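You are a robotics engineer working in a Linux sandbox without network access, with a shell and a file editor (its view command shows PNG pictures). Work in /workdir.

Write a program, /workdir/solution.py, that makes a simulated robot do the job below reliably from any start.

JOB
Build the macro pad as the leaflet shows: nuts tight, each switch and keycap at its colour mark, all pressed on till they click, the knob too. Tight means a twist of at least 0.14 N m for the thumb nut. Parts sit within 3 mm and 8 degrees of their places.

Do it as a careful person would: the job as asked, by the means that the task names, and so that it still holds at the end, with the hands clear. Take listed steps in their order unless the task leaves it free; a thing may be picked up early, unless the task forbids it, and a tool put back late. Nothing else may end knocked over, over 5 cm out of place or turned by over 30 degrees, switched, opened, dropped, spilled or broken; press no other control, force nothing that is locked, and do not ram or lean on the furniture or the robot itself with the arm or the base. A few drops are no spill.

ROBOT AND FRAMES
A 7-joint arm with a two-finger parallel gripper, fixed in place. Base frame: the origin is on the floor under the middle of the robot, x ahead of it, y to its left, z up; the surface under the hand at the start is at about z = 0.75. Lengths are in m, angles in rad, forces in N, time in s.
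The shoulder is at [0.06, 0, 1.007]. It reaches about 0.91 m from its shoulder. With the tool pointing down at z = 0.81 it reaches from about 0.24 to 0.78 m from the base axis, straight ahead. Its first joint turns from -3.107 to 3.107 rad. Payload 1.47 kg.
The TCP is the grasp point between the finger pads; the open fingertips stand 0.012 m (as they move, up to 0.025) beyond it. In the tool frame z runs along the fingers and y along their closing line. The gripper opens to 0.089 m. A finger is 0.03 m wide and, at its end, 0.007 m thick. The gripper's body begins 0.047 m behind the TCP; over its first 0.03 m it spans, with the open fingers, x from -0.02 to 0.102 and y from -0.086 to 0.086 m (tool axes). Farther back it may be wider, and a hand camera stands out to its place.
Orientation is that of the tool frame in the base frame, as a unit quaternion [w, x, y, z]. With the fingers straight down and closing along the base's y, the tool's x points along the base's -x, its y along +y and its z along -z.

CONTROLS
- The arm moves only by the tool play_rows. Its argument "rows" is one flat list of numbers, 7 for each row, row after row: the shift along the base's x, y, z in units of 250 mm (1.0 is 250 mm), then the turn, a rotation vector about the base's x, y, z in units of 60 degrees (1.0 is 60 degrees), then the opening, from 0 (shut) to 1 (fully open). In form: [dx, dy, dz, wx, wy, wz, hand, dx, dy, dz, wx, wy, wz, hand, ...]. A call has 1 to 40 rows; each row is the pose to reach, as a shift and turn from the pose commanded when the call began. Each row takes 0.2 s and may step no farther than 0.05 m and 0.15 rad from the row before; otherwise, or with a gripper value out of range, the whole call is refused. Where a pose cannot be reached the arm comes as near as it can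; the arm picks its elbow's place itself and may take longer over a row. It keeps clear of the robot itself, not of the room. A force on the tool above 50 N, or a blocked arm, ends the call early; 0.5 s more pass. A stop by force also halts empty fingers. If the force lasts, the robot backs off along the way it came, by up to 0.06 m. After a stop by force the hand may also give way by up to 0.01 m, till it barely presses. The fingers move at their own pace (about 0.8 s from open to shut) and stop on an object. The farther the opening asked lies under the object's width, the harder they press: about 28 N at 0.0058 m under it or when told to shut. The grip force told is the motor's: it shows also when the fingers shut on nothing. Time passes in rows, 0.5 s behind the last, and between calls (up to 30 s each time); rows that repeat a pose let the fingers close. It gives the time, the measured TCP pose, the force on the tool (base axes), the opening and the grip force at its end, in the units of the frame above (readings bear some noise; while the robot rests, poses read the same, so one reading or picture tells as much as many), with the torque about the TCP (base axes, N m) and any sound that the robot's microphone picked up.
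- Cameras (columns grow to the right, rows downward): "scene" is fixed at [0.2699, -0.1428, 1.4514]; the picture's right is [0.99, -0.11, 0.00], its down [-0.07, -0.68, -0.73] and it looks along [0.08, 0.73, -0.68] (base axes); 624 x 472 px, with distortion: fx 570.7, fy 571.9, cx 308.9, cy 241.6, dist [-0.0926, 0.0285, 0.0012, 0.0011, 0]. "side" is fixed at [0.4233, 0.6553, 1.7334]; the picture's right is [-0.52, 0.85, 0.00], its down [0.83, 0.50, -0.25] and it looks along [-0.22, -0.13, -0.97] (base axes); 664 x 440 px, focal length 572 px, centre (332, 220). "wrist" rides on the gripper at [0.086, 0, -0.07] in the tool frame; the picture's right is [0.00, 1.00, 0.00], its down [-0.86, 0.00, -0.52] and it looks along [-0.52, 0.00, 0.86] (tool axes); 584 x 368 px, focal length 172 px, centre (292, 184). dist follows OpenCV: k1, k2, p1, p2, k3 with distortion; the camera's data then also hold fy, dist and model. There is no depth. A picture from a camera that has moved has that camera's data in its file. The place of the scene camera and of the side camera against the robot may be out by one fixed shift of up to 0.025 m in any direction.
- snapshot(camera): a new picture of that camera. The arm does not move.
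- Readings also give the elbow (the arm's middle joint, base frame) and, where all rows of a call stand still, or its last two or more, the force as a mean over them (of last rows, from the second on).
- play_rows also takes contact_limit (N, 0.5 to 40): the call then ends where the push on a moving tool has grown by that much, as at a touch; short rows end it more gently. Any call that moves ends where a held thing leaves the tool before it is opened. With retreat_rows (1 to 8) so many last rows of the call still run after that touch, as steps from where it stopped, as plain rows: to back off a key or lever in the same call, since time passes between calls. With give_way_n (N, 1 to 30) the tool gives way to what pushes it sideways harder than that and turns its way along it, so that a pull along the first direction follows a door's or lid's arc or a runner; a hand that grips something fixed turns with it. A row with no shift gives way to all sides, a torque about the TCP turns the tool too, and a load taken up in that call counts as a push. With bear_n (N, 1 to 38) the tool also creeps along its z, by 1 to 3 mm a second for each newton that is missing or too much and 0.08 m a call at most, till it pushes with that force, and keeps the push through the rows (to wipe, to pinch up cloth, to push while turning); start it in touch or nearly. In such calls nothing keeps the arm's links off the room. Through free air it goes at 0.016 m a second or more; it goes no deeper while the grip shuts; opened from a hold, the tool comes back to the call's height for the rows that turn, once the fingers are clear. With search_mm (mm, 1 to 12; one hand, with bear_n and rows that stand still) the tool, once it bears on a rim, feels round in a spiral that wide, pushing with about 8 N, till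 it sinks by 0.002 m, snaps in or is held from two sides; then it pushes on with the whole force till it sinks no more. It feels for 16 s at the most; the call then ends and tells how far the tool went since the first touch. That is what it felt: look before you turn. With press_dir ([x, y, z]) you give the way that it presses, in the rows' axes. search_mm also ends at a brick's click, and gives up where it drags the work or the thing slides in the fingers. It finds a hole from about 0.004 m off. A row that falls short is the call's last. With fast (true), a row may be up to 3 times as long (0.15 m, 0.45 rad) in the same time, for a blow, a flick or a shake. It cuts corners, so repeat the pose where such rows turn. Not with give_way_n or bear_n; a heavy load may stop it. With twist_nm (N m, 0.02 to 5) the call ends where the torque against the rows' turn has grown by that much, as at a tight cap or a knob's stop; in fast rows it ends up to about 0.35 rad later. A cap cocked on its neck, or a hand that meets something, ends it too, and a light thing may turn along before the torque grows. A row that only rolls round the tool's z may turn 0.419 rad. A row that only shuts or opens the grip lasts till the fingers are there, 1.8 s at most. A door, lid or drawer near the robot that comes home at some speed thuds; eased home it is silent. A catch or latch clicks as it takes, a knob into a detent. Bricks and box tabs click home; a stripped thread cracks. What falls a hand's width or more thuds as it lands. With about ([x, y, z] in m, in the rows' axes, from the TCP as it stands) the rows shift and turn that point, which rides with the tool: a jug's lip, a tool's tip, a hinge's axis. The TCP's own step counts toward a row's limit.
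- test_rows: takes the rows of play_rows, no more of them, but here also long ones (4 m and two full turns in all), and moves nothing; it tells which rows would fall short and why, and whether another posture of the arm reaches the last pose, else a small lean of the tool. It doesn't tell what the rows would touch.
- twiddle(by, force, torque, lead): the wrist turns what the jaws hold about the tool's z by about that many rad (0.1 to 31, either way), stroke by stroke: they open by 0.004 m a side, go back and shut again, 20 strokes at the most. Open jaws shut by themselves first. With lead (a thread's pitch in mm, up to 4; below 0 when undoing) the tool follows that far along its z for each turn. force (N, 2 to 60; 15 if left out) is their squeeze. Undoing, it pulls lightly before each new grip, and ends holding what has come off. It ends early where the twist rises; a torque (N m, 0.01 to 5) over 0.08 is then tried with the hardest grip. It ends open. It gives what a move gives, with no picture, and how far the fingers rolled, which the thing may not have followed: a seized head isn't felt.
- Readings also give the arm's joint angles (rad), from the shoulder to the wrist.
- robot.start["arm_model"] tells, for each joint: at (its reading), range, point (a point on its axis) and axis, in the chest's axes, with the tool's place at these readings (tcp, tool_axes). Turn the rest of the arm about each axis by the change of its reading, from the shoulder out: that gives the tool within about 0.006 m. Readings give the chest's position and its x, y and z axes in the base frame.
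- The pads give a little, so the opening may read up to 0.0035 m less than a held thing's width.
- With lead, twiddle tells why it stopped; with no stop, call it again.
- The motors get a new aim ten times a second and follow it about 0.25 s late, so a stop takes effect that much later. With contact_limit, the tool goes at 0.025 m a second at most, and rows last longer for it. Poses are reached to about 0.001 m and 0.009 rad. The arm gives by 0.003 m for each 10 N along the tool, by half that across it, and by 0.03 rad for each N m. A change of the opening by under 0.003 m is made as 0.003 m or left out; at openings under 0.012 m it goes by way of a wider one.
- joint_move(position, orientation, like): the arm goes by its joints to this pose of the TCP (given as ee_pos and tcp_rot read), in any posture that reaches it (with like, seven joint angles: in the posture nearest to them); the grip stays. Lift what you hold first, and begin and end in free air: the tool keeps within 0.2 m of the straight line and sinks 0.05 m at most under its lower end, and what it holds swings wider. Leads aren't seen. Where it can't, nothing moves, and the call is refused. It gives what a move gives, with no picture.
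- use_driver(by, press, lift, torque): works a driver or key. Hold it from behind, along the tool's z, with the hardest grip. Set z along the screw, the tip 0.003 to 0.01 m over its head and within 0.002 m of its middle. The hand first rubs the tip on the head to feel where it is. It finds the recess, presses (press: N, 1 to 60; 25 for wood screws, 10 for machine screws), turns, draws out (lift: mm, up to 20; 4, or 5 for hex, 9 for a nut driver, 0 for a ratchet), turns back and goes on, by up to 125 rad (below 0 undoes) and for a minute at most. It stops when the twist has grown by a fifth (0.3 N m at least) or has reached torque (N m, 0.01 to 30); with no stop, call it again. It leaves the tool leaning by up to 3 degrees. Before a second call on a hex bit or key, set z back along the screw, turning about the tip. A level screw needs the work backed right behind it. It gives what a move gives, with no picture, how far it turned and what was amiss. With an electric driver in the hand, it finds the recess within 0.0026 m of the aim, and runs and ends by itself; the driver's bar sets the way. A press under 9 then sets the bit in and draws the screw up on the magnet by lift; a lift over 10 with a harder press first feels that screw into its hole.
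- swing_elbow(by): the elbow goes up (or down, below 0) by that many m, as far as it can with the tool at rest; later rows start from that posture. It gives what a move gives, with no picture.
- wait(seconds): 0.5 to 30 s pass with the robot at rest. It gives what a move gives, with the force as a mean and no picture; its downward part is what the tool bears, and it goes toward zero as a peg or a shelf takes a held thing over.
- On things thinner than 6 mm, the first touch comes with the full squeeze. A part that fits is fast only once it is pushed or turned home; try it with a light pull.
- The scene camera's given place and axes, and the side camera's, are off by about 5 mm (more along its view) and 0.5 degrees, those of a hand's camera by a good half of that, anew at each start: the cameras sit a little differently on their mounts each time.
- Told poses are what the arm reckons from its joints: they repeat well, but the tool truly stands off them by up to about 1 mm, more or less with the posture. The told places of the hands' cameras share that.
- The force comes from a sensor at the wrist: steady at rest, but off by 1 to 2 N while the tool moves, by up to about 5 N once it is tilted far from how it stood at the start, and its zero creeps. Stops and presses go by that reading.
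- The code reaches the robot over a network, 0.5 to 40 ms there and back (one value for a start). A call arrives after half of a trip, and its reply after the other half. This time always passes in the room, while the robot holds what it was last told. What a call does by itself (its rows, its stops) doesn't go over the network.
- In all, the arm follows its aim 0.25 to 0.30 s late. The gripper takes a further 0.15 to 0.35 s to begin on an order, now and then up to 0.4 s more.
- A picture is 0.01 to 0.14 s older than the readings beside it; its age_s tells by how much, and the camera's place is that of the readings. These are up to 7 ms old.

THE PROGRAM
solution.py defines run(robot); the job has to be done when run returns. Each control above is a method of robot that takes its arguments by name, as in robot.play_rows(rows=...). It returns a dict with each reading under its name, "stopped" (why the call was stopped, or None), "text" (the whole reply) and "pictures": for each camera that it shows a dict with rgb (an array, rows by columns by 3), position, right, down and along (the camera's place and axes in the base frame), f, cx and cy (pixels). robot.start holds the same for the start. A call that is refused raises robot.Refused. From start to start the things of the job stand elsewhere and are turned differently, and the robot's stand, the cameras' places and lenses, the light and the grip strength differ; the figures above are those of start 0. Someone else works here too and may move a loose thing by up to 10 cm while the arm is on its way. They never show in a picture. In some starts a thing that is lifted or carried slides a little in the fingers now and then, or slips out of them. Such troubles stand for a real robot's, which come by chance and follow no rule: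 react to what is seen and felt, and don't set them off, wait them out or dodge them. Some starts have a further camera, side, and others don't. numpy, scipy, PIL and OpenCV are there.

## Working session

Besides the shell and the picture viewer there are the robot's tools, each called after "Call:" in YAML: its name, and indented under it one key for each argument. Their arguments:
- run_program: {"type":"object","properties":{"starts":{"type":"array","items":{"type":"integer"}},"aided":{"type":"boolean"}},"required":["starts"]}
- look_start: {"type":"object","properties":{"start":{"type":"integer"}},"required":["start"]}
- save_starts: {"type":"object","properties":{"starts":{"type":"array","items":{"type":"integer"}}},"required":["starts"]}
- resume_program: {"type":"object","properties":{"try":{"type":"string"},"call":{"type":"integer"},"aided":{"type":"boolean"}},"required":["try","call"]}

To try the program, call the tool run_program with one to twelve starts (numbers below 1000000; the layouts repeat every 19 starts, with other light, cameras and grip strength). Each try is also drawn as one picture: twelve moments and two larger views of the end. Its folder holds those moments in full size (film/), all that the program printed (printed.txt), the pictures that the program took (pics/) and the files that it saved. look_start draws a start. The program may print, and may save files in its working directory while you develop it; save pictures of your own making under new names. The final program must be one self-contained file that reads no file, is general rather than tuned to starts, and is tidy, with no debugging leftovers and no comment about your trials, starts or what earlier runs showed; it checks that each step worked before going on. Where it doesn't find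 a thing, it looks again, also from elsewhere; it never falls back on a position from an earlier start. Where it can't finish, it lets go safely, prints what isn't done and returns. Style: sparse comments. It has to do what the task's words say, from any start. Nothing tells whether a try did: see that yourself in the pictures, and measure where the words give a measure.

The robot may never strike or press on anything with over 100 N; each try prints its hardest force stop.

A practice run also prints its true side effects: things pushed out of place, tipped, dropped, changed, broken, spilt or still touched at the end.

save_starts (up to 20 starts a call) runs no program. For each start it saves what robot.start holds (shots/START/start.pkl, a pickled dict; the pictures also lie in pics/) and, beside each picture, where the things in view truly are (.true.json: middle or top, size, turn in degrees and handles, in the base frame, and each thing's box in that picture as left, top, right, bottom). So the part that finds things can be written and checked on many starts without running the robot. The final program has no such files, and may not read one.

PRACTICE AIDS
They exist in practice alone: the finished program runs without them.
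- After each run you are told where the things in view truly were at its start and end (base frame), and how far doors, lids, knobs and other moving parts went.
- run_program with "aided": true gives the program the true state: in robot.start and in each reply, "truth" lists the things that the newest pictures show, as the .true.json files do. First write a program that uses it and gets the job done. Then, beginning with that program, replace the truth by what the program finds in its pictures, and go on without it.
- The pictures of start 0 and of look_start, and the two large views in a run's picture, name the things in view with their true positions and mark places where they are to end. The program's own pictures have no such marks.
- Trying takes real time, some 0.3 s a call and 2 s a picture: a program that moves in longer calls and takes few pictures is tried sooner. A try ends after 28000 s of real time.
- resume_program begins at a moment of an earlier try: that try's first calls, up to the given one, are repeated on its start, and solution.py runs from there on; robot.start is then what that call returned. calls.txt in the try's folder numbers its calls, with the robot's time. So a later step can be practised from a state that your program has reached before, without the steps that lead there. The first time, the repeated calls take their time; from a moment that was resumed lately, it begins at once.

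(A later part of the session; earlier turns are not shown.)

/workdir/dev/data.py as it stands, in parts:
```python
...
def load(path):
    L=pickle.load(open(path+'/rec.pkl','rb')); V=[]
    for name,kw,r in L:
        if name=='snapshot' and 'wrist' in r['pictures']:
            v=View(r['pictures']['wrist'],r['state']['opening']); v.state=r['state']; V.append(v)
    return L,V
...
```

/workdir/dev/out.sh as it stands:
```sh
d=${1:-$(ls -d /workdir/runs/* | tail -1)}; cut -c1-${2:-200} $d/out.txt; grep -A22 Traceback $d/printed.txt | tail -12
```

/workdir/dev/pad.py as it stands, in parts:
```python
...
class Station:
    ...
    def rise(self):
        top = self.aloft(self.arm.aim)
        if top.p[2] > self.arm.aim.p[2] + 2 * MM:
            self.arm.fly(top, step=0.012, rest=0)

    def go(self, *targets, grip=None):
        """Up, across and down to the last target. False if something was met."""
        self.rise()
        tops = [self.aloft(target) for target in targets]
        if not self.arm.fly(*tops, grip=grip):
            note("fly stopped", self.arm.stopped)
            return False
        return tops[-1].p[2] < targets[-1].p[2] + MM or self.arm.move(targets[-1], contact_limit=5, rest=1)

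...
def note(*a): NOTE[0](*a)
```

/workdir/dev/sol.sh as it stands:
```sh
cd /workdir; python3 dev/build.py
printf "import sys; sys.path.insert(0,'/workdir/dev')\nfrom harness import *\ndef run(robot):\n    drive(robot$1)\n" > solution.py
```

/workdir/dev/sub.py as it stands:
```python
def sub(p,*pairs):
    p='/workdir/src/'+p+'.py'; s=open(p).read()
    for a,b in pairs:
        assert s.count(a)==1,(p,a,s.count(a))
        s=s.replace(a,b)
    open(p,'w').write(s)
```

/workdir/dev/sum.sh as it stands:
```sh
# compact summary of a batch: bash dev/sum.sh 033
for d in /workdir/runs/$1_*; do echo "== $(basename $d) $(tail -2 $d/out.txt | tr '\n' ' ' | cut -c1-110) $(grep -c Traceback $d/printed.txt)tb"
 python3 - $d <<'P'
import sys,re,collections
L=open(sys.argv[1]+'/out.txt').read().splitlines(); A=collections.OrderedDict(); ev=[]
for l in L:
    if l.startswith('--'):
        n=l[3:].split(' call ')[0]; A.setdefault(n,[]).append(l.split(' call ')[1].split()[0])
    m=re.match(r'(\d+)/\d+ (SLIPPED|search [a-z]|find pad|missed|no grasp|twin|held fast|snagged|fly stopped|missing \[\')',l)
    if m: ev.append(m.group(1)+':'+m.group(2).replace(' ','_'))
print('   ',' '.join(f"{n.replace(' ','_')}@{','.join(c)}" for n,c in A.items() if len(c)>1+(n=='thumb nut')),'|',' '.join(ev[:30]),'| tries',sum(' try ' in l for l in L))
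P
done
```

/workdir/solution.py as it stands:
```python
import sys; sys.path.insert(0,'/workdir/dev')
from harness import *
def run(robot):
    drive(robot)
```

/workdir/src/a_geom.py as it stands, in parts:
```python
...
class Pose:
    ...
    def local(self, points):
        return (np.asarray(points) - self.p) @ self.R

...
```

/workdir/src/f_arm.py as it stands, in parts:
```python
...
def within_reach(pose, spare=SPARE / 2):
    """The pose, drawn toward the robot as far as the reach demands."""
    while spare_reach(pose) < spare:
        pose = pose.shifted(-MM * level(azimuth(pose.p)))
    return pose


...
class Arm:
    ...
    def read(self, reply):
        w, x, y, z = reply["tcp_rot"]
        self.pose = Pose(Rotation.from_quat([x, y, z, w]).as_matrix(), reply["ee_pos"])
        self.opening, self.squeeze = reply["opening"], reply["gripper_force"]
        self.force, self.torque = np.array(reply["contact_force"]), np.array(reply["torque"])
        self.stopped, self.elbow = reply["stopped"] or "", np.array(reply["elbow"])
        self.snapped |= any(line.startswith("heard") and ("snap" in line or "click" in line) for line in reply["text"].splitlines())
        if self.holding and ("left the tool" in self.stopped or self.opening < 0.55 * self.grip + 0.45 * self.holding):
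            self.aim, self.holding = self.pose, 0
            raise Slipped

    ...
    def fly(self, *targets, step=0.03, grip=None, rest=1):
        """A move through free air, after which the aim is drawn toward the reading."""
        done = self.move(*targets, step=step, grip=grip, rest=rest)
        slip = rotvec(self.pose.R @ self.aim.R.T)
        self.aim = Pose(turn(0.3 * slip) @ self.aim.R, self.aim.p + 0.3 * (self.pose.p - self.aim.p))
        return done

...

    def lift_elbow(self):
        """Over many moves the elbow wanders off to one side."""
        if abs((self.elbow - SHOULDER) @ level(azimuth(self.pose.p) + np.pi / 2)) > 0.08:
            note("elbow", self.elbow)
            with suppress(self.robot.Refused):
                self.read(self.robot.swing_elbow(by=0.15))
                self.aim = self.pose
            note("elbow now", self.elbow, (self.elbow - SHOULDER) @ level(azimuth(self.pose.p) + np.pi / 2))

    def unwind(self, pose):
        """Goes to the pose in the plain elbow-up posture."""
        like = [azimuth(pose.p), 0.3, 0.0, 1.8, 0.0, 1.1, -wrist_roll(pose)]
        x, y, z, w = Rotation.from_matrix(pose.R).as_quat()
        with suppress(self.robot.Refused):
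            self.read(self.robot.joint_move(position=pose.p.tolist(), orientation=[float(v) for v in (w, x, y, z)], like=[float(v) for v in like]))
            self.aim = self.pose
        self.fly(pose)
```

```bash
cd /workdir; bash dev/sum.sh 034; grep -h -A1 "elbow \[" runs/034_start114/out.txt | head -6 | cut -c1-150; grep -h "^  #" runs/034*/out.txt | cut -c1-200 | head; bash dev/out.sh runs/034_start117 130 | awk '/-- yellow keycap/{f=1} f' | head -48
```

```text
== 034_start114 ALL DONE end 827 972s  0tb
    circuit_board@36,48 thumb_nut@141,152,267,286,297,308 yellow_switch@466,475 blue_switch@533,544 yellow_keycap@648,668 green_keycap@692,712 knob@781,804 | 47:missed 152:SLIPPED 297:SLIPPED 308:SLIPPED 439:twin 439:search_o 480:search_y 544:SLIPPED | tries 5
== 034_start115 ALL DONE end 800 888s  0tb
    circuit_board@36,47 switch_plate@120,155 knob@748,771 | 27:missing_[' 46:missed 141:search_s 155:SLIPPED 159:search_s 361:find_pad | tries 14
== 034_start117 STUCK the yellow keycap won't go on end 878 1196s  0tb
    yellow_keycap@501,520,558,583,623,648,677,703,751,776,821,852 | 565:search_y 630:search_y 684:search_y 758:search_y 859:search_y | tries 4
== 034_start118 ALL DONE end 701 818s  0tb
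    spacer@64,73 thumb_nut@130,213,232 red_keycap@484,499 yellow_keycap@549,568,580 | 72:missed 499:SLIPPED 503:search_r 580:SLIPPED | tries 3
== 034_start119 ALL DONE end 755 891s  0tb
    red_keycap@529,550 orange_keycap@571,590 blue_keycap@659,679 | 281:find_pad 704:search_p | tries 5
== 034_start120 ALL DONE end 736 897s  0tb
    circuit_board@36,52 red_switch@334,352 green_switch@437,461 green_keycap@619,638 | 52:SLIPPED 254:find_pad | tries 3
49/19 elbow [0.2 0.3 1.1]
  #50 swing_elbow [0.1013, 0.7656, 0.8338] F [0.4, -0.9, -0.5] o 0.0644 out of reach, approached as far as the arm can: row 1
50/19 elbow now [0.1 0.3 1.1] -66.7m
--
648/112 elbow [0.2 0.2 1.2]
  #649 swing_elbow [0.3227, 0.5814, 0.83] F [-0.9, 0.8, 1.0] o 0.0244 out of reach, approached as far as the arm can: row 1
  #50 swing_elbow [0.1013, 0.7656, 0.8338] F [0.4, -0.9, -0.5] o 0.0644 out of reach, approached as far as the arm can: row 1
  #152 play_rows [0.4667, 0.4087, 0.8301] F [-0.1, 0.0, 0.2] o 0.0 stopped in row 4: the held thing left the tool; the commanded pose is now the measured one
  #297 play_rows [0.5126, 0.398, 0.8321] F [-0.1, 0.3, -0.2] o 0.0 stopped in row 4: the held thing left the tool; the commanded pose is now the measured one
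  #308 play_rows [0.5055, 0.397, 0.8314] F [0.1, 0.0, 0.0] o 0.0 stopped in row 4: the held thing left the tool; the commanded pose is now the measured one
  #544 play_rows [0.375, 0.4026, 0.834] F [-0.7, 0.3, 0.6] o 0.0 stopped in row 4: the held thing left the tool; the commanded pose is now the measured one
  #649 swing_elbow [0.3227, 0.5814, 0.83] F [-0.9, 0.8, 1.0] o 0.0244 out of reach, approached as far as the arm can: row 1
  #693 swing_elbow [0.3372, 0.5667, 0.8289] F [-1.3, 0.8, 0.6] o 0.0235 out of reach, approached as far as the arm can: row 1
  #155 play_rows [0.2039, 0.6794, 0.835] F [-0.3, 0.4, -0.1] o 0.0447 stopped in row 3: the held thing left the tool; the commanded pose is now the measured one
  #537 play_rows [0.2943, 0.4525, 0.8284] F [0.0, -0.3, -0.4] o 0.0185 out of reach, approached as far as the arm can: row 2 (row 2: joint 1 at its end (1 is at the shoulder); short by 0.012 m and 0.0
  #538 play_rows [0.2965, 0.4526, 0.8276] F [-0.3, -0.5, -0.6] o 0.0185 out of reach, approached as far as the arm can: row 2 (row 2: joint 1 at its end (1 is at the shoulder); short by 0.006 m and 0.
-- yellow keycap call 501 695s
505/86 confirm yellow keycap 0.79 [161.1 291.9 758.2]y-45.1t[23.6 -23.4]
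505/86 grasp False 8.62 0.51 17.5m 27.5m [-0.1 5.9 20.4]y90.1t[-16.1 -0.2]v
508/87 hover 0.80 [-0.1 -0 0]y0.0t[-0 0]
509/87 touched [-0.1 -0.2 -0]mm 0.7m
511/87 gripped 18.1m 27.80 [-0.1 -0.5 -0.4] 0.5m
514/88 in hand 0.76 [0.3 0.1 0.2]y-0.0t[-0 0]
514/88 set down [190.8 331.4 783.4]y68.4t[-13.3 5.3]v
-- yellow keycap call 520 706s
524/90 confirm yellow keycap 0.84 [189.7 327.2 761.9]y67.6t[0 0]
524/90 grasp True 0.15 0.58 17.5m 27.5m [0 -5 20.6]y90.0t[0 0]v
527/91 hover 0.85 [0.2 -0.4 0]y0.3t[0 0]
528/91 touched [0.3 0.7 -0.3]mm 1.0m
530/91 gripped 18.5m 28.00 [-0.1 -0.7 -0.6] 0.0m
535/92 pad 0.78 0.64 [0.2 -0.2 0]y0.1t[0 0]
535/92 in hand 0.83 [-0.6 0.2 -0.5]y0.0t[-0 0]
  #537 play_rows [0.2943, 0.4525, 0.8284] F [0.0, -0.3, -0.4] o 0.0185 out of reach, approached as far as the arm can: row 2 (row 
  #538 play_rows [0.2965, 0.4526, 0.8276] F [-0.3, -0.5, -0.6] o 0.0185 out of reach, approached as far as the arm can: row 2 (row
  #539 play_rows [0.2956, 0.4518, 0.813] F [0.7, -5.4, 9.2] o 0.0185 out of reach, approached as far as the arm can: row 6, 7, 8, 
539/92 search 3.4m [-6.6 -9.5 -2.7]mm False 
543/93 pad 0.79 0.66 [0.1 0.6 0]y0.1t[0 0]
543/93 in hand 0.82 [0.1 0.2 0]y0.0t[-0 0]
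  #545 play_rows [0.2955, 0.4531, 0.8288] F [-0.5, -0.4, 0.0] o 0.0185 out of reach, approached as far as the arm can: row 2 (row 
  #546 play_rows [0.2994, 0.4537, 0.8261] F [-0.2, -0.8, -0.5] o 0.0185 out of reach, approached as far as the arm can: row 2 (row
  #547 play_rows [0.2985, 0.4541, 0.8118] F [3.3, -0.5, 7.8] o 0.0185 out of reach, approached as far as the arm can: row 7, 8, 9,
547/93 search 2.2m [-4 -7.3 -3.9]mm False 
548/93 bear 1.3m False
  #553 play_rows [0.2966, 0.4537, 0.8285] F [-0.3, -0.4, -0.2] o 0.0 out of reach, approached as far as the arm can: row 1 (row 1:
  #554 play_rows [0.2994, 0.4544, 0.8268] F [-0.2, -0.5, -0.5] o 0.0 out of reach, approached as far as the arm can: row 2 (row 2:
  #555 play_rows [0.3006, 0.456, 0.8197] F [1.1, -1.9, 13.6] o 0.0 out of reach, approached as far as the arm can: row 4 (row 4: j
555/93 press 16 [1.1 -1.9 13.6] False 0.3m
556/93 press 23 [1.4 -2.4 22.1] False -0.1m
557/93 press 28 [1.9 -2.7 27.9] False -0.8m
558/93 press 34 [2.4 -0.7 32.7] False -3.0m
-- yellow keycap call 558 764s
559/93 elbow [0.4 0 1.1]
  #560 swing_elbow [0.3019, 0.4553, 0.8121] F [1.5, 1.7, 6.8] o 0.0 out of reach, approached as far as the arm can: row 1
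560/93 elbow now [0.3 0 1.1] -0.24
  #564 play_rows [0.286, 0.4516, 0.8284] F [-0.6, -0.4, -0.2] o 0.05 out of reach, approached as far as the arm can: row 9 (row 9:
565/95 confirm yellow keycap 0.35 [299.3 467.7 790.6]y-138.4t[62.1 56.4]v
565/95 search yellow keycap [285.4 450.7 782.3]y45.0t[0 0]
  #566 play_rows [0.2815, 0.4514, 0.8284] F [0.0, -0.2, -0.4] o 0.05 out of reach, approached as far as the arm can: row 1 (row 1:
569/97 confirm yellow keycap 0.72 [285.3 451 782.8]y45.4t[0 0]
569/97 grasp False 8.24 0.45 17.5m 27.5m [-8 -0 20.6]y-0.0t[0 0]v
571/98 hover 0.67 [0.5 -0.4 0]y0.2t[0 0]
572/98 touched [-0.6 0.1 -0.9]mm 1.2m
574/98 gripped 18.5m 28.70 [-0.3 -0.5 0.1] -0.0m
577/99 in hand 0.87 [0.5 0.3 0.5]y0.0t[-0 0]
```

```bash
cd /workdir/dev; cat > j2.py <<'E'
import pickle,glob,sys,numpy as np
np.set_printoptions(precision=2,suppress=True,linewidth=170)
L=pickle.load(open('/workdir/runs/034_start117/rec.pkl','rb'))
for i,(n,k,r) in enumerate(L):
    if 'ee_pos' in r and ((i%25==0 and i<480) or (480<i<545 and i%3==0) or n in('swing_elbow','joint_move') and i<545): print(i,n,np.array(r['joint angles']),np.array(r['ee_pos']),np.array(r['elbow']))
print([(j['range']) for j in L[0][2]['arm_model']['joints']] if 'joints' in L[0][2]['arm_model'] else L[0][2]['arm_model'])
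E
python3 j2.py
```

```text
0 start [ 1.34 -0.1   0.02  1.81  0.    1.42 -1.78] [0.15 0.44 1.08] [0.07 0.02 1.3 ]
1 joint_move [ 0.78 -0.32  0.01  2.29  0.    1.18 -1.58] [0.33 0.27 1.  ] [ 0.03 -0.03  1.3 ]
75 play_rows [ 1.38  0.34  0.3   2.05 -0.13  0.78 -0.61] [0.01 0.51 0.83] [0.07 0.14 1.27]
100 play_rows [ 1.15  0.41  0.34  1.94 -0.19  0.81 -0.85] [0.12 0.53 0.83] [0.11 0.16 1.26]
125 play_rows [ 0.89  0.16 -0.18  2.29  0.05  0.69  0.95] [0.4  0.3  0.83] [0.13 0.07 1.29]
150 play_rows [ 1.38  0.4  -0.56  2.08  0.32  0.74  1.78] [0.4  0.38 0.81] [0.12 0.15 1.26]
175 play_rows [ 0.96  0.35 -0.12  2.09  0.06  0.71 -0.56] [0.39 0.38 0.81] [0.15 0.12 1.27]
200 play_rows [ 1.16  0.36 -0.33  2.09  0.18  0.72  0.58] [0.4  0.38 0.81] [0.14 0.13 1.26]
225 play_rows [ 1.43  0.49 -0.24  1.87  0.15  0.8   0.02] [0.25 0.52 0.81] [0.1  0.18 1.24]
250 play_rows [ 1.01  0.5   0.23  1.86 -0.15  0.8  -2.3 ] [0.25 0.52 0.81] [0.15 0.16 1.24]
275 play_rows [ 1.43  0.5  -0.24  1.87  0.16  0.79  0.01] [0.25 0.52 0.81] [0.1  0.18 1.24]
300 play_rows [ 1.07  0.38  0.11  1.95 -0.06  0.81 -1.13] [0.27 0.49 0.83] [0.13 0.14 1.26]
325 play_rows [ 1.24  0.2   0.02  2.21 -0.01  0.73  1.44] [0.2  0.45 0.83] [0.09 0.1  1.28]
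350 play_rows [ 0.77  0.25 -0.01  2.32  0.01  0.58  1.41] [0.39 0.31 0.79] [0.15 0.09 1.28]
400 play_rows [ 0.65  0.38  0.42  2.04 -0.23  0.76 -1.15] [0.32 0.44 0.82] [0.17 0.11 1.26]
425 play_rows [ 0.5   0.36  0.52  2.05 -0.25  0.79 -1.17] [0.34 0.43 0.83] [0.18 0.09 1.26]
450 play_rows [ 0.47  0.39  0.49  2.11 -0.28  0.69 -1.2 ] [0.35 0.41 0.8 ] [0.19 0.09 1.26]
475 play_rows [ 0.57  0.33  0.66  2.13 -0.28  0.77 -0.95] [0.24 0.46 0.83] [0.15 0.1  1.27]
483 play_rows [ 0.12 -0.45  0.92  2.77  0.54  0.73  0.63] [0.23 0.25 0.83] [-0.04  0.03  1.28]
486 play_rows [ 0.39 -0.13  0.45  2.71  0.1   0.56 -1.62] [0.29 0.25 0.81] [0.06 0.02 1.3 ]
489 play_rows [ 0.38 -0.04  0.45  2.72  0.04  0.46 -1.57] [0.29 0.25 0.78] [0.09 0.03 1.3 ]
492 play_rows [ 0.41 -0.21  0.43  2.69  0.14  0.65 -1.65] [0.29 0.25 0.83] [0.04 0.01 1.3 ]
498 play_rows [ 0.64  0.45  0.52  1.98 -0.31  0.79 -1.01] [0.29 0.48 0.82] [0.18 0.12 1.25]
501 play_rows [ 0.63  0.42  0.54  1.97 -0.29  0.82 -1.02] [0.29 0.48 0.83] [0.17 0.12 1.26]
504 play_rows [ 0.5  -0.67  0.99  2.84  0.75  0.86  0.5 ] [0.11 0.27 0.83] [-0.1  -0.04  1.25]
507 play_rows [ 0.81 -0.43  0.72  3.05  0.38  0.2   0.37] [0.15 0.28 0.8 ] [-0.02 -0.04  1.29]
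510 play_rows [ 1.49 -0.18 -0.39  2.95 -1.14  0.18  1.42] [0.16 0.29 0.78] [ 0.08 -0.01  1.3 ]
513 play_rows [ 1.62 -0.5  -0.43  2.98 -0.79  0.47  1.11] [0.16 0.29 0.83] [ 0.09 -0.1   1.29]
516 play_rows [ 2.11  0.19 -0.91  2.42  0.2   0.86 -0.15] [0.19 0.33 0.8 ] [0.05 0.1  1.29]
519 play_rows [ 2.1   0.18 -0.9   2.4   0.18  0.89 -0.14] [0.19 0.34 0.8 ] [0.05 0.09 1.29]
525 play_rows [ 2.48 -0.52 -1.33  2.6  -0.72  0.82 -1.03] [0.19 0.33 0.83] [ 0.2  -0.04  1.27]
528 play_rows [ 2.74 -0.42 -1.66  2.62 -0.77  0.63 -1.01] [0.2  0.33 0.78] [ 0.19 -0.    1.27]
531 play_rows [ 2.67 -0.43 -1.58  2.62 -0.76  0.66 -1.02] [0.2  0.33 0.79] [ 0.19 -0.01  1.27]
534 play_rows [ 3.06 -0.74 -1.84  2.15 -0.9   0.99 -0.61] [0.27 0.43 0.82] [0.27 0.03 1.21]
537 play_rows [ 3.06 -1.24 -1.59  1.96 -1.27  1.42 -0.49] [0.29 0.45 0.83] [0.34 0.03 1.1 ]
540 play_rows [ 3.06 -1.29 -1.57  1.97 -1.31  1.46 -0.51] [0.29 0.45 0.82] [0.34 0.03 1.09]
{'at': [1.34146, -0.09512, 0.0178, 1.81357, 0.0014, 1.42314, -1.78338], 'range': [[-3.05433, 3.05433], [-2.02458, 2.05949], [-3.05433, 3.05433], [-0.05236, 3.15905], [-3.05433, 3.05433], [-1.65806, 3.10669], [-3.05433, 3.05433]], 'point': [[0.06, 0.0, 0.0], [0.06, 0.0, 0.0], [0.0537, -0.0271, 0.2917], [0.0646, 0.024, 0.2967], [0.1382, 0.3664, 0.3229], [0.1382, 0.3664, 0.3229], [0.1542, 0.4406, 0.2259]], 'axis': [[0.0, 0.0, 1.0], [-0.9738, 0.2274, 0.0], [-0.0216, -0.0925, 0.9955], [-0.9777, 0.2102, -0.0017], [0.2081, 0.967, -0.1471], [-0.9776, 0.2103, -0.0004], [0.0004, 0.0, -1.0]], 'slides': [False, False, False, False, False, False, False], 'tcp': [0.1543, 0.4406, 0.0761], 'tool_axes': [[-1.0, -0.0007, -0.0004], [-0.0007, 1.0, 0.0], [0.0004, 0.0, -1.0]]}
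```

```bash
cd /workdir/dev; cat > /tmp/e.py <<'E'
import sys,re; sys.path.insert(0,'/workdir/dev')
from sub import sub
s=open('/workdir/src/f_arm.py').read(); a=s.index("    def lift_elbow"); b=s.index("    def unwind"); open('/workdir/src/f_arm.py','w').write(s[:a]+s[b:])
sub('f_arm',("""self.stopped, self.elbow = reply["stopped"] or "", np.array(reply["elbow"])""","""self.stopped, self.joints = reply["stopped"] or "", reply["joint angles"]"""))
sub('i_job',("""        self.rise()
        arm.lift_elbow()
""",""))
sub('g_eyes',("""    def go(self, *targets, grip=None):
        \"\"\"Up, across and down to the last target. False if something was met.\"\"\"
        self.rise()
""","""    def straighten(self):
        \"\"\"Near the robot the upper arm twists away by itself, which later runs the first joint onto its stop.\"\"\"
        arm = self.arm
        if abs(arm.joints[2]) > 1.0:
            x, y, _ = self.mat.local(arm.aim.p)
            clear = within_reach(Pose(arm.aim.R, self.mat.at((x, min(y, -0.02), 0.18))), 0.03)
            note("twisted", np.array(arm.joints))
            arm.fly(clear)
            arm.unwind(clear)
            note("untwisted", np.array(arm.joints))

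    def go(self, *targets, grip=None):
        \"\"\"Up, across and down to the last target. False if something was met.\"\"\"
        self.rise()
        self.straighten()
"""))
E
python3 /tmp/e.py; cd ..; sed -i "s/|fly stopped|/|fly stopped|twisted|/" dev/sum.sh; bash dev/sol.sh; w(){ bash dev/out.sh runs/034_start$1 130 | awk -F'[/ ]' -v a=$2 -v b=$3 '($1>=a && $1<=b)' | grep -v "stroke.*False"; echo; }; w 114 436 445; w 114 781 827; w 115 335 365; w 119 255 285; w 120 36 60; w 120 228 258; w 118 64 85; w 115 141 166
```

```text
439/76 confirm orange switch 0.72 [339.7 374.9 761.8]y93.2t[0 0]
439/76 twin 0.81
439/76 search orange switch [197.1 571.3 761.9]y45.0t[0 0]
443/78 confirm orange switch 0.77 [200.3 567.7 764.9]y44.4t[0 0]
443/78 grasp True 0.15 0.39 15.5m 25.5m [0 -5 23.2]y90.0t[0 0]v

781/136 BUILT purple keycap
785/138 confirm knob 0.63 [462.4 265.7 760]y0.0t[0 0]
785/138 grasp True 0.0m 0.57 22.0m 32.0m [0 0 23.6]y90.0t[0 0]v
788/139 hover 0.42 [-1.6 -1.6 0]y0.0t[0 0]
789/139 touched [0.5 0.3 0]mm 0.7m
791/139 gripped 21.5m 26.90 [-0.3 0.8 2.9] 0.5m
796/140 pad 0.78 0.44 [0.3 -0.2 0]y-0.1t[0 0]
796/140 in hand 0.45 [-2.1 -0 -2.2]y0.0t[-0 0]
798/141 in hand 0.46 [0.1 -0 0.1]y0.0t[-0 0]
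798/141 set down [359 457.6 785.8]y56.8t[-0.1 0.1]v
808/143 confirm knob 0.78 [360.2 459.6 763.6]y0.0t[0 0]
808/143 grasp True 0.0m 0.62 21.9m 31.9m [0 0 22.3]y60.0t[0 0]v
811/144 hover 0.59 [-0.3 -1 0]y0.0t[0 0]
813/144 gripped 21.5m 27.20 [-0.6 1.2 1] 0.1m
818/145 pad 0.78 0.44 [-0.2 0.1 0]y0.0t[0 0]
818/145 in hand 0.53 [-0.3 -0 -0.4]y-0.0t[0 -0]
824/145 search -2.9m [-0.6 -0.9 -13.4]mm True stopped in row 10: it sank and bears again, or is held from two sides;
826/145 BUILT knob

339/71 pad 0.32 0.21 [-0.7 -0.7 0]y-0.3t[0 0]
361/81 find pad 0.61 [529.8 515 774.8]y-45.8t[-0.8 0.5]
365/82 pad 0.32 0.21 [-1.2 -0.3 0]y-0.5t[0 0]
365/82 in hand 0.83 [0 -0 -0]y0.0t[-0 0]

259/50 pad 0.29 0.22 [-0.5 -1 0]y-0.4t[0 0]
281/60 find pad 0.63 [528.5 445.9 775]y-45.7t[-0.5 0.6]
285/61 pad 0.29 0.22 [-0.5 -0.5 0]y-0.6t[0 0]
285/61 in hand 0.84 [-0.1 0.1 -0.2]y-0.0t[0 0]

36/16 pad 0.77 0.63 [-0.4 0.4 0]y0.0t[0 0]
36/16 bases [493.9 411.9 754.6]y-45.0t[0 0] [495.5 410.2 755.1]y-45.0t[0 0] 0.33
40/18 confirm circuit board 0.79 [274.5 586.2 763.2]y-39.7t[-1.1 0.9]
40/18 grasp True 0.84 0.35 54.0m 64.0m [7.4 -0 25.7]y-180.0t[-0 16]v
43/19 hover 0.73 [-0.2 -0.1 -0]y-0.1t[-0 0]
44/19 touched [0.1 -0.1 -1.3]mm 2.3m
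46/19 gripped 52.8m 23.80 [0.2 -0.8 3.5] -1.2m
51/20 pad 0.49 0.58 [0.3 -0.2 0]y0.0t[0 0]
52/20 SLIPPED [495.9 410.8 769.7]y-45.0t[-0.1 -0.4]
56/22 confirm circuit board 0.66 [494.2 409.5 776.9]y-43.9t[2.7 3.6]
56/22 grasp True 0.0m 1.00 54.0m 64.0m [-0 0 18.8]y0.0t[0 -0]v
59/23 hover 0.73 [0 0.1 0]y0.1t[-0 -0]

232/54 pad 0.28 0.21 [-1.2 -1.5 0]y0.2t[0 0]
254/64 find pad 0.60 [494.2 409.5 774.4]y-45.6t[-0.3 0.5]
258/65 pad 0.25 0.19 [-0.8 -1.3 0]y-0.3t[0 0]
258/65 in hand 0.83 [-0.7 0.1 -0.7]y-0.0t[-0 0]

64/24 confirm circuit board 0.59 [459.8 445.6 768.8]y-45.0t[0.7 -0.5]
64/24 BUILT circuit board
68/26 confirm spacer 0.91 [234.6 454.9 761.8]y134.9t[-6.8 5.2]
68/26 grasp True 1.50 1.00 15.2m 25.2m [-0 19.4 21.8]y-0.0t[-0 -0]v
71/27 hover 0.92 [-0.1 -0.1 0]y-0.0t[0 -0]
72/27 missed 5.1m
78/29 confirm spacer 0.92 [234.5 454.7 761.2]y134.7t[-7.7 8]
78/29 grasp True 2.94 0.47 15.2m 25.2m [-22.2 19.4 25.1]y0.0t[0 -16]v
81/30 hover 0.93 [0.2 -0.2 0]y-0.0t[-0 -0]
83/30 gripped 15.1m 28.20 [-0.2 -0.2 0] 0.3m

141/46 search switch plate [210.3 673.9 761]y134.2t[9.7 -10.3]
145/48 confirm switch plate 0.70 [210.4 674.2 761.4]y134.3t[9.5 -10.2]
145/48 grasp True 2.64 0.35 54.0m 64.0m [52.4 0 25.9]y180.0t[0 16]v
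149/49 hover 0.71 [0.3 0.4 0.1]y-0.1t[0 0]
150/49 touched [0.3 -0.5 -1.8]mm 3.3m
152/49 gripped 54.0m 22.50 [-0.5 0.1 -0.4] -1.3m
155/49 SLIPPED [252.7 660.3 761.4]y152.8t[11 -6]
159/51 confirm switch plate 0.15 [245.8 662.8 759.5]y148.5t[13.4 -5.3]
159/51 search switch plate [233.3 683.6 761.9]y139.2t[1.7 2.4]
163/53 confirm switch plate 0.72 [233.2 683.7 761.8]y139.2t[2.3 2]
163/53 grasp True 0.0m 1.00 54.0m 64.0m [0 -0 18.8]y-0.0t[0 -0]v
166/54 hover 0.66 [0 0.1 -0]y-0.0t[-0 0]
```

```bash
cd /workdir; ls; wc -l src/*.py; cat dev/sol.sh dev/build.py dev/sum.sh; cat solution.py
```

```text
dev
pics
runs
shots
solution.py
src
start0
v
   81 src/a_geom.py
  142 src/b_view.py
  216 src/c_fit.py
   67 src/d_calib.py
  334 src/e_parts.py
  137 src/f_arm.py
  129 src/f_grasp.py
  116 src/g_eyes.py
  245 src/h_bench.py
  362 src/i_job.py
 1829 total
cd /workdir; python3 dev/build.py
printf "import sys; sys.path.insert(0,'/workdir/dev')\nfrom harness import *\ndef run(robot):\n    drive(robot$1)\n" > solution.py
import glob,re
src=''.join(open(f).read() for f in sorted(glob.glob('/workdir/src/*.py'))).rstrip()+'\n'
open('/workdir/dev/pad.py','w').write(src+'\nNOTE=[lambda *a:None]\ndef note(*a): NOTE[0](*a)\n')
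open('/workdir/dev/final.py','w').write(''.join(l for l in src.splitlines(True) if not l.lstrip().startswith('note(')))
# compact summary of a batch: bash dev/sum.sh 033
for d in /workdir/runs/$1_*; do echo "== $(basename $d) $(tail -2 $d/out.txt | tr '\n' ' ' | cut -c1-110) $(grep -c Traceback $d/printed.txt)tb"
 python3 - $d <<'P'
import sys,re,collections
L=open(sys.argv[1]+'/out.txt').read().splitlines(); A=collections.OrderedDict(); ev=[]
for l in L:
    if l.startswith('--'):
        n=l[3:].split(' call ')[0]; A.setdefault(n,[]).append(l.split(' call ')[1].split()[0])
    m=re.match(r'(\d+)/\d+ (SLIPPED|search [a-z]|find pad|missed|no grasp|twin|held fast|snagged|fly stopped|twisted|missing \[\')',l)
    if m: ev.append(m.group(1)+':'+m.group(2).replace(' ','_'))
print('   ',' '.join(f"{n.replace(' ','_')}@{','.join(c)}" for n,c in A.items() if len(c)>1+(n=='thumb nut')),'|',' '.join(ev[:30]),'| tries',sum(' try ' in l for l in L))
P
done
import sys; sys.path.insert(0,'/workdir/dev')
from harness import *
def run(robot):
    drive(robot)
```

```bash
cd /workdir; cat src/i_job.py
```

```text
# ---------------------------------------------------------------- the steps

TIGHT, FIRM, THREAD = 0.23, 0.16, 0.8 * MM
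ASIDE = 5 * MM


class Job(Bench):
    def __init__(self, robot):
        things = [Thing(layer, 0, 0, z, top - z) for layer, z, top in ((BOARD, 14, STUD_TOP), (SPACER, 16, STUD_TOP), (PLATE, 20, SHAFT_TOP))]
        things += [Thing(NUT, x, y, PLATE_TOP, STUD_TOP - PLATE_TOP) for x, y, _ in HOLES[::-1] / MM]
        things += [Thing(SWITCHES[colour], x, 0, PLATE_TOP - 5, 5) for colour, x in zip(COLOURS, KEYS)]
        things += [Thing(KEYCAPS[colour], x, 0, PLATE_TOP + 7, 3.6) for colour, x in zip(COLOURS, KEYS)]
        things += [Thing(KNOB, SHAFT, 0, PLATE_TOP + 3, 8)]
        super().__init__(robot, things)
        self.bases = []

    # The pad lies loose on the mat, so its place is checked before each part goes on.

    def top_layer(self):
        return next((thing for thing in self.things[::-1] if thing.flat and thing.built), None)

    def put_base(self, pose):
        self.base = Pose.flat(*pose.p[:2], self.mat.p[2], pose.yaw)
        for thing in self.things:
            if thing.built:
                thing.pose = self.base @ thing.seat

    def measure_base(self):
        """The base as the hand sees it either way round, since the arm's small errors go with its posture."""
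        views = []
        for way in (1, -1):
            for x in (0.13, -0.02):
                self.go(self.over(self.base.at((way * x, 0, 0)), heading(way * self.base.R[:, 0])), grip=0.07)
                views.append(self.look())
        if not self.follow_pad(views, 0):
            self.find_pad()
        else:
            self.bases = [refine(BASE + STUDS, pair, self.base, FREE * (1, 1, 0.03, 0, 0, 1)) for pair in (views[:2], views[2:])]
            note("bases", *self.bases, score(STUDS, views, self.base))

    def follow_pad(self, views, slack=3.5 * MM):
        """Takes the pad's place from pictures, unless it is within the slack. False if they don't show it near where it was."""
        top = self.top_layer()
        shape = top.kind.shape.lowered(-top.seat.p[2]) if top else BASE
        covers = [thing.pose.at(thing.kind.hull) for thing in self.things if thing.built and not thing.flat]
        views = [view.without(covers + ([(view.tool @ self.held).at(self.load.kind.hull)] if self.arm.holding else [])) for view in views]
        shifts = box_corners(*[np.arange(-8, 9, 2) * MM] * 2, (0,))
        pose = evolve(shape, views, np.tile(self.base.R, (len(shifts), 1, 1)), self.base.p + shifts, np.array([1.5, 1.5, 0, 0, 0, 10]) * MM,
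                      allowed=lambda R, p: 10 * np.linalg.norm(p - self.base.p, axis=1), keep=12)[0]
        pose = refine(shape, views, pose, np.array([1, 1, 0, 0, 0, 5]) * MM, reaches=(2, 1.5, 1.5))
        note("pad", score(shape, views, pose), score(shape.crosswise(), views, pose), self.base.inverse() @ pose)
        if score(shape, views, pose) < 0.33 or score(shape.crosswise(), views, pose) < 0.15:
            return False
        if np.linalg.norm(pose.at(HOLES) - self.base.at(HOLES), axis=1).max() > slack or (top and top.kind is PLATE):
            self.put_base(pose)
            self.bases = [self.base] * 2
        return True

    def find_pad(self):
        top = self.top_layer()
        for sweep in ((0.135, -0.02), (0.1, 0.03)):
            views = self.sweep(*sweep)
            if top:
                merit, pose = find_layer(top.kind, views, self.mat, top.seat.p[2] + top.kind.thickness)
            else:
                merit, pose = find_base(views, self.mat, [thing.pose for thing in self.others(self.load) if thing.flat])
            note("find pad", merit, pose)
            if merit > 0.3:
                self.put_base(pose)
                self.bases = [self.base] * 2
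                return
        raise Stuck("the base isn't found")

    def hover(self, way):
        """Takes the load along way() to the pad. Returns a picture from there, which shows the pad in its place."""
        for again in (False, True):
            self.go(*way())
            view = self.look()
            if self.follow_pad([view]) or again:
                return view
            self.find_pad()

    def in_front(self, tool):
        """Over the plain mat, against which the load shows well."""
        return [tool.shifted(-0.05 * self.mat.R[:, 1])]

    def offset(self, thing):
        return (self.base @ thing.seat).local(thing.pose.p)

    def at_seat(self, thing, slack=3 * MM):
        miss = self.offset(thing)
        turned = abs(wrap(thing.pose.yaw - self.base.yaw, np.pi if thing.flat else np.pi / 2)) * (thing.kind not in (NUT, KNOB))
        return np.linalg.norm(miss[:2]) < 3 * MM and abs(miss[2]) < slack and max(thing.pose.tilt, turned) < (0.028 if thing.flat else 0.14)

    def height_over(self, thing):
        return self.arm.pose.at(self.held.at(thing.foot))[2] - self.base.at(thing.seat.at(thing.foot))[2]

    def steady(self, view, gripped, slack):
        """Whether the load still sits in the fingers as it was gripped."""
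        if not self.measure_load(view):
            return False
        lean = np.arccos(np.clip(self.held.R[:, 2] @ gripped.R[:, 2], -1, 1))
        return np.linalg.norm(self.held.p - gripped.p) < 2.8 * MM and lean < slack

    # Layers

    def stack(self, thing):
        """Lowers a layer over the studs. Where it meets one, it tries the likeliest other spot."""
        arm, rng = self.arm, np.random.default_rng(0)

        def mouth():
            return (self.bases[int(self.held.R[0, 0] < 0)] @ thing.seat).shifted(thing.travel * UP)

        def way():
            beside = mouth().shifted(0.02 * UP - 0.07 * self.mat.R[:, 1]) @ self.held.inverse()
            path = between(arm.aim, beside, 1.0)
            middle = path[len(path) // 2]
            return middle.shifted(-self.mat.R[:, 1] * max(0, self.mat.local(middle.p)[1] - 0.02)), beside

        self.hover(way)
        self.go(mouth().shifted(0.02 * UP) @ self.held.inverse())
        errors = rng.normal(size=(2000, 3)) * (0.9 * MM, 0.7 * MM, 0.003)
        belief, trial, sunk = np.ones(len(errors)), np.zeros(3), False

        def passes(trial):
            dx, dy, yaw = (errors - trial).T
            return np.prod([ramp(np.hypot(dx, dy + yaw * x), 1.15 * MM, 0.65 * MM) for x in HOLES[:, 0]], 0)

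        for attempt in range(12):
            if (attempt % 3 == 0 or sunk) and not self.measure_load(self.look()):
                return False
            target = mouth() @ Pose.flat(*trial[:2], 3 * MM, trial[2]) @ self.held.inverse()
            arm.move(target, rest=1, contact_limit=4)
            arm.settle(target)
            arm.shift(UP * (4.5 * MM - self.height_over(thing)), step=0.0015, contact_limit=2.5)
            there = mouth().inverse() @ arm.pose @ self.held
            note("try", trial, there, arm.force, bool(arm.stopped))
            sunk = there.p[2] < -4.5 * MM - (thing.kind is PLATE) * 2 * MM
            if sunk and self.measure_load(self.look()) and abs((arm.pose @ self.held).R[2, 0]) < 0.025:
                thing.pose = self.base @ thing.seat
                self.let_go(8 * MM)
                return self.confirm(thing, self.inspect(self.base.p), thing.pose) and self.at_seat(thing)
            belief *= 1 - 0.9 * passes(np.r_[there.p[:2], there.yaw])
            trial = max(errors[:400], key=lambda trial: passes(trial) @ belief)
            arm.shift(UP * (3 * MM - there.p[2] + 8 * MM * sunk), step=0.004)
        return False

    # Nuts

    def nut_hold(self, thing):
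        """The pitch and offset of the fingers on a nut, and the wrist's roll at the start and end of a stroke."""
        stud = self.base.at(thing.seat.p) + 0.005 * UP
        for pitch, offset, roll in ((0, 0, 2.4), (0.15, -8 * MM, 1.0), (0.15, -8 * MM, 0.7), (0.3, -8 * MM, 0.8), (0.3, -8 * MM, 0.5)):
            R = pointing_down(azimuth(stud) + roll, pitch)
            if spare_reach(Pose(R, stud - R @ (offset, 0, 0.022))) > 3 * MM:
                break
        return pitch, offset, roll, max(-roll, -2.0)

    def round_nut(self, middle, roll, pitch):
        R = pointing_down(azimuth(middle) + roll, pitch)
        return Pose(R, middle - R @ self.held.p)

    def roll_nut(self, middle, pitch, end, lead=THREAD, **options):
        start = wrist_roll(self.arm.aim)
        rolls = np.linspace(start, end, 2 + int(abs(end - start) / (0.13 if pitch else 0.33)))
        self.arm.play([self.round_nut(middle + UP * lead * (roll - start) / (2 * np.pi), roll, pitch) for roll in rolls], **options)

    def held_fast(self, unloaded):
        """A light pull, in short steps, so that the pad isn't lifted along."""
        arm = self.arm
        for _ in range(4):
            if arm.force[2] - unloaded[2] > -2.2:
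                arm.shift(2 * MM * UP, rest=2)
                note("pull", arm.force - unloaded)
        return arm.force[2] - unloaded[2] < -2.2

    def start_nut(self, thing):
        """Sets the nut on its stud and turns it till the thread takes."""
        arm, gripped = self.arm, self.held
        pitch, _, first, last = self.nut_hold(thing)

        def over_stud():
            return self.round_nut(self.base.at(thing.seat.p) + (thing.travel + 2.5 * MM) * UP, first, pitch)

        for aside in [0] + [1.5 * MM * level(angle) for angle in np.radians([0, 180, 90, 270])]:
            if not self.steady(self.hover(lambda: self.in_front(over_stud())), gripped, 0.09):
                return False
            target = over_stud().shifted(aside)
            self.go(target)
            arm.settle(target)
            unloaded = arm.force
            if arm.shift(-8 * MM * UP, step=0.0015, contact_limit=3):
                continue
            note("nut on", thing.travel - self.height_over(thing), arm.force)
            arm.shift(-MM * UP, rest=2)
            note("pushed", thing.travel - self.height_over(thing), arm.force - unloaded)
            self.roll_nut(arm.aim.at(self.held.p) + 0.15 * MM * (arm.force - unloaded) * (1, 1, 0), pitch, last)
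            sunk, middle = thing.travel - self.height_over(thing), arm.aim.at(self.held.p)
            note("turned", sunk, arm.force - unloaded)
            if self.held_fast(unloaded) or (pitch and sunk > 1.5 * MM):
                arm.move(self.round_nut(middle, last, pitch))
                thing.pose = Pose(self.base.R, middle)
                return self.run_down(thing)
        return False

    def run_down(self, thing):
        """Turns the nut stroke by stroke till it is tight. The fingers start round it or clear of it."""
        arm, opening = self.arm, NUT.width + 4.5 * MM
        pitch, offset, first, last = self.nut_hold(thing)
        faces = [np.array([EY * side * NUT.width / 2]) for side in (-1, 1)]
        # beside the encoder's shaft the fingertips must ride high
        middle = np.r_[thing.pose.p[:2], self.base.at(thing.seat.p)[2] + (0.5 if pitch else 3) * MM]
        self.held = Grasp(pointing_down(0, pitch), 0 * UP, faces, UP, NUT.height / 2 - NUT.floor, offset, True, 0).tool.inverse()

        def twist():
            return arm.torque[2] + np.cross(arm.pose.p - middle, arm.force)[2]

        if arm.holding:
            arm.set_grip(opening)
        elif not self.go(self.round_nut(middle, first, pitch), grip=opening):
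            return False
        firm = 0
        for _ in range(int(9 * 2 * np.pi / (first - last)) + 5):
            self.roll_nut(middle, pitch, first, 0)
            idle, unloaded = twist(), arm.force
            arm.set_grip(0)
            if abs(arm.opening - NUT.width) > 2 * MM:
                break
            self.roll_nut(middle, pitch, last, twist_nm=0.19)
            note("stroke", wrist_roll(arm.pose), arm.force - unloaded, twist() - idle, arm.opening, bool(arm.stopped))
            twists, steps = [twist() - idle], 4 if arm.stopped else 14
            if not arm.stopped:
                middle[:2] += 0.12 * MM * (arm.force - unloaded)[:2]
            if arm.stopped or twists[0] > FIRM / 2:
                while len(twists) <= steps and twists[-1] < TIGHT:
                    self.roll_nut(arm.aim.at(self.held.p), pitch, wrist_roll(arm.aim) - 0.04)
                    twists.append(twist() - idle)
                note("snug", np.array(twists) * 100)
                # a weak grip rides over the knurl before the full twist, so a lesser one counts if it comes back
                firm += 3 if twists[-1] > TIGHT else np.mean(sorted(twists)[-2:]) > FIRM
            if firm >= 3:
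                break
            arm.set_grip(opening)
        thing.pose = Pose(self.base.R, middle)
        self.let_go(4 * MM)
        views = self.inspect(middle)
        self.follow_pad(views)
        return firm >= 3 and self.confirm(thing, views, self.base @ thing.seat) and self.at_seat(thing)

    # Switches, keycaps and the knob

    def upright_at(self, point, grip_point):
        """The tool along the pad with `grip_point` (tool frame) at the point, leaning out only as far as the reach demands."""
        for lean in np.radians(np.arange(0, 8, 0.5)):
            R = turn(level(azimuth(point) - np.pi / 2) * lean) @ pointing_down(self.base.yaw + np.pi)
            if spare_reach(Pose(R, point - R @ grip_point)) > SPARE:
                break
        return Pose(R, point - R @ grip_point)

    def press_on(self, thing):
        arm, gripped = self.arm, self.held

        def over_seat():
            return self.upright_at(self.base.at(thing.seat.at(thing.foot)) + (thing.travel + 2.5 * MM) * UP, self.held.at(thing.foot))

        for _ in range(3):
            if not self.steady(self.hover(lambda: self.in_front(over_seat())), gripped, 0.17):
                return False
            target = over_seat()
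            self.go(target)
            arm.settle(target)
            arm.snapped = False
            arm.bear(14, 10, search_mm=3)
            note("search", self.height_over(thing), arm.pose.p - target.p, arm.snapped, arm.stopped)
            if not arm.snapped and self.height_over(thing) < max(thing.travel - 1.5 * MM, 2.5 * MM):
                arm.bear(16)
                note("bear", self.height_over(thing), arm.snapped)
            if arm.snapped or self.height_over(thing) < 2.8 * MM:
                thing.pose = self.base @ thing.seat
                self.let_go()
                return arm.snapped or self.press_home(thing)
        return False

    def press_home(self, thing):
        """Pushes on the thing's top with shut fingers till it clicks."""
        arm, top = self.arm, self.base.at(thing.seat.p) + UP * (thing.kind.height / 2 + 4 * MM)
        arm.set_grip(0)
        self.go(self.upright_at(top, np.array([ASIDE * thing.kind.square, 0, tip_depth(0)])))
        arm.snapped, thing.pressed = False, True
        for force in (16, 23, 28, 34):
            if not arm.snapped:
                arm.bear(force, 8)
                note("press", force, arm.force, arm.snapped, arm.pose.p[2] + 4 * MM - tip_depth(0) - top[2])
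        return arm.snapped

    # The whole job

    def attempt(self, thing):
        """One try at building a thing in, from wherever it lies. True once it sits."""
        arm, kind = self.arm, thing.kind
        self.locate(thing)
        if thing.flat and self.at_seat(thing):
            return True
        seated = not thing.flat and self.at_seat(thing, thing.travel + 3 * MM)
        if seated and not thing.pressed:
            thing.pressed = True
            return self.run_down(thing) if kind is NUT else self.press_home(thing)
        grasp = self.take(thing, self.nut_hold(thing)[:2] if kind is NUT else (0, ASIDE * (kind is not KNOB)))
        if grasp is None:
            return False
        thing.pressed, gripped_at = False, arm.aim
        if seated and self.held_fast(grasp.unloaded):
            note("held fast", arm.force)
            arm.move(gripped_at)
            self.let_go()
            return kind is not NUT and self.at_seat(thing, 2 * MM)
        if not arm.shift(0.008 * UP, step=0.003, contact_limit=5):
            note("snagged", arm.force)
            self.let_go()
            return False
        self.rise()
        if grasp.ready and (self.stack if thing.flat else self.start_nut if kind is NUT else self.press_on)(thing):
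            return True
        if arm.holding:
            self.set_down()
        return False

    def build_in(self, thing):
        for thing.tries in range(12):
            try:
                thing.built = self.attempt(thing)
            except Slipped:
                thing.pose = self.arm.pose @ self.held
                thing.pose = thing.pose.shifted(-UP * self.relief(thing).gap(thing.pose.at(thing.kind.hull)))
                note("SLIPPED", thing.pose)
            if thing.built:
                note("BUILT", thing.kind.name)
                self.put_base(thing.pose if thing.kind is PLATE and abs(wrap(thing.pose.yaw - self.base.yaw)) < 0.1 else self.base)
                return
        raise Stuck(f"the {thing.kind.name} won't go on")

    def withdraw(self):
        with suppress(Slipped, self.robot.Refused):
            if self.arm.holding:
                self.set_down()
        with suppress(Slipped, self.robot.Refused):
            if self.mat is not None:
                self.rise()
                self.arm.fly(Pose(self.arm.aim.R, (*self.arm.aim.p[:2], self.mat.p[2] + 0.2)))


def run(robot):
    job = Job(robot)
    try:
        job.survey()
        job.measure_base()
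        for thing in job.things:
            job.build_in(thing)
        print("The macro pad is built.")
    except (Stuck, robot.Refused) as reason:
        print(f"Stopped: {reason}. Not done:", ", ".join(thing.kind.name for thing in job.things if not thing.built))
    job.withdraw()
```

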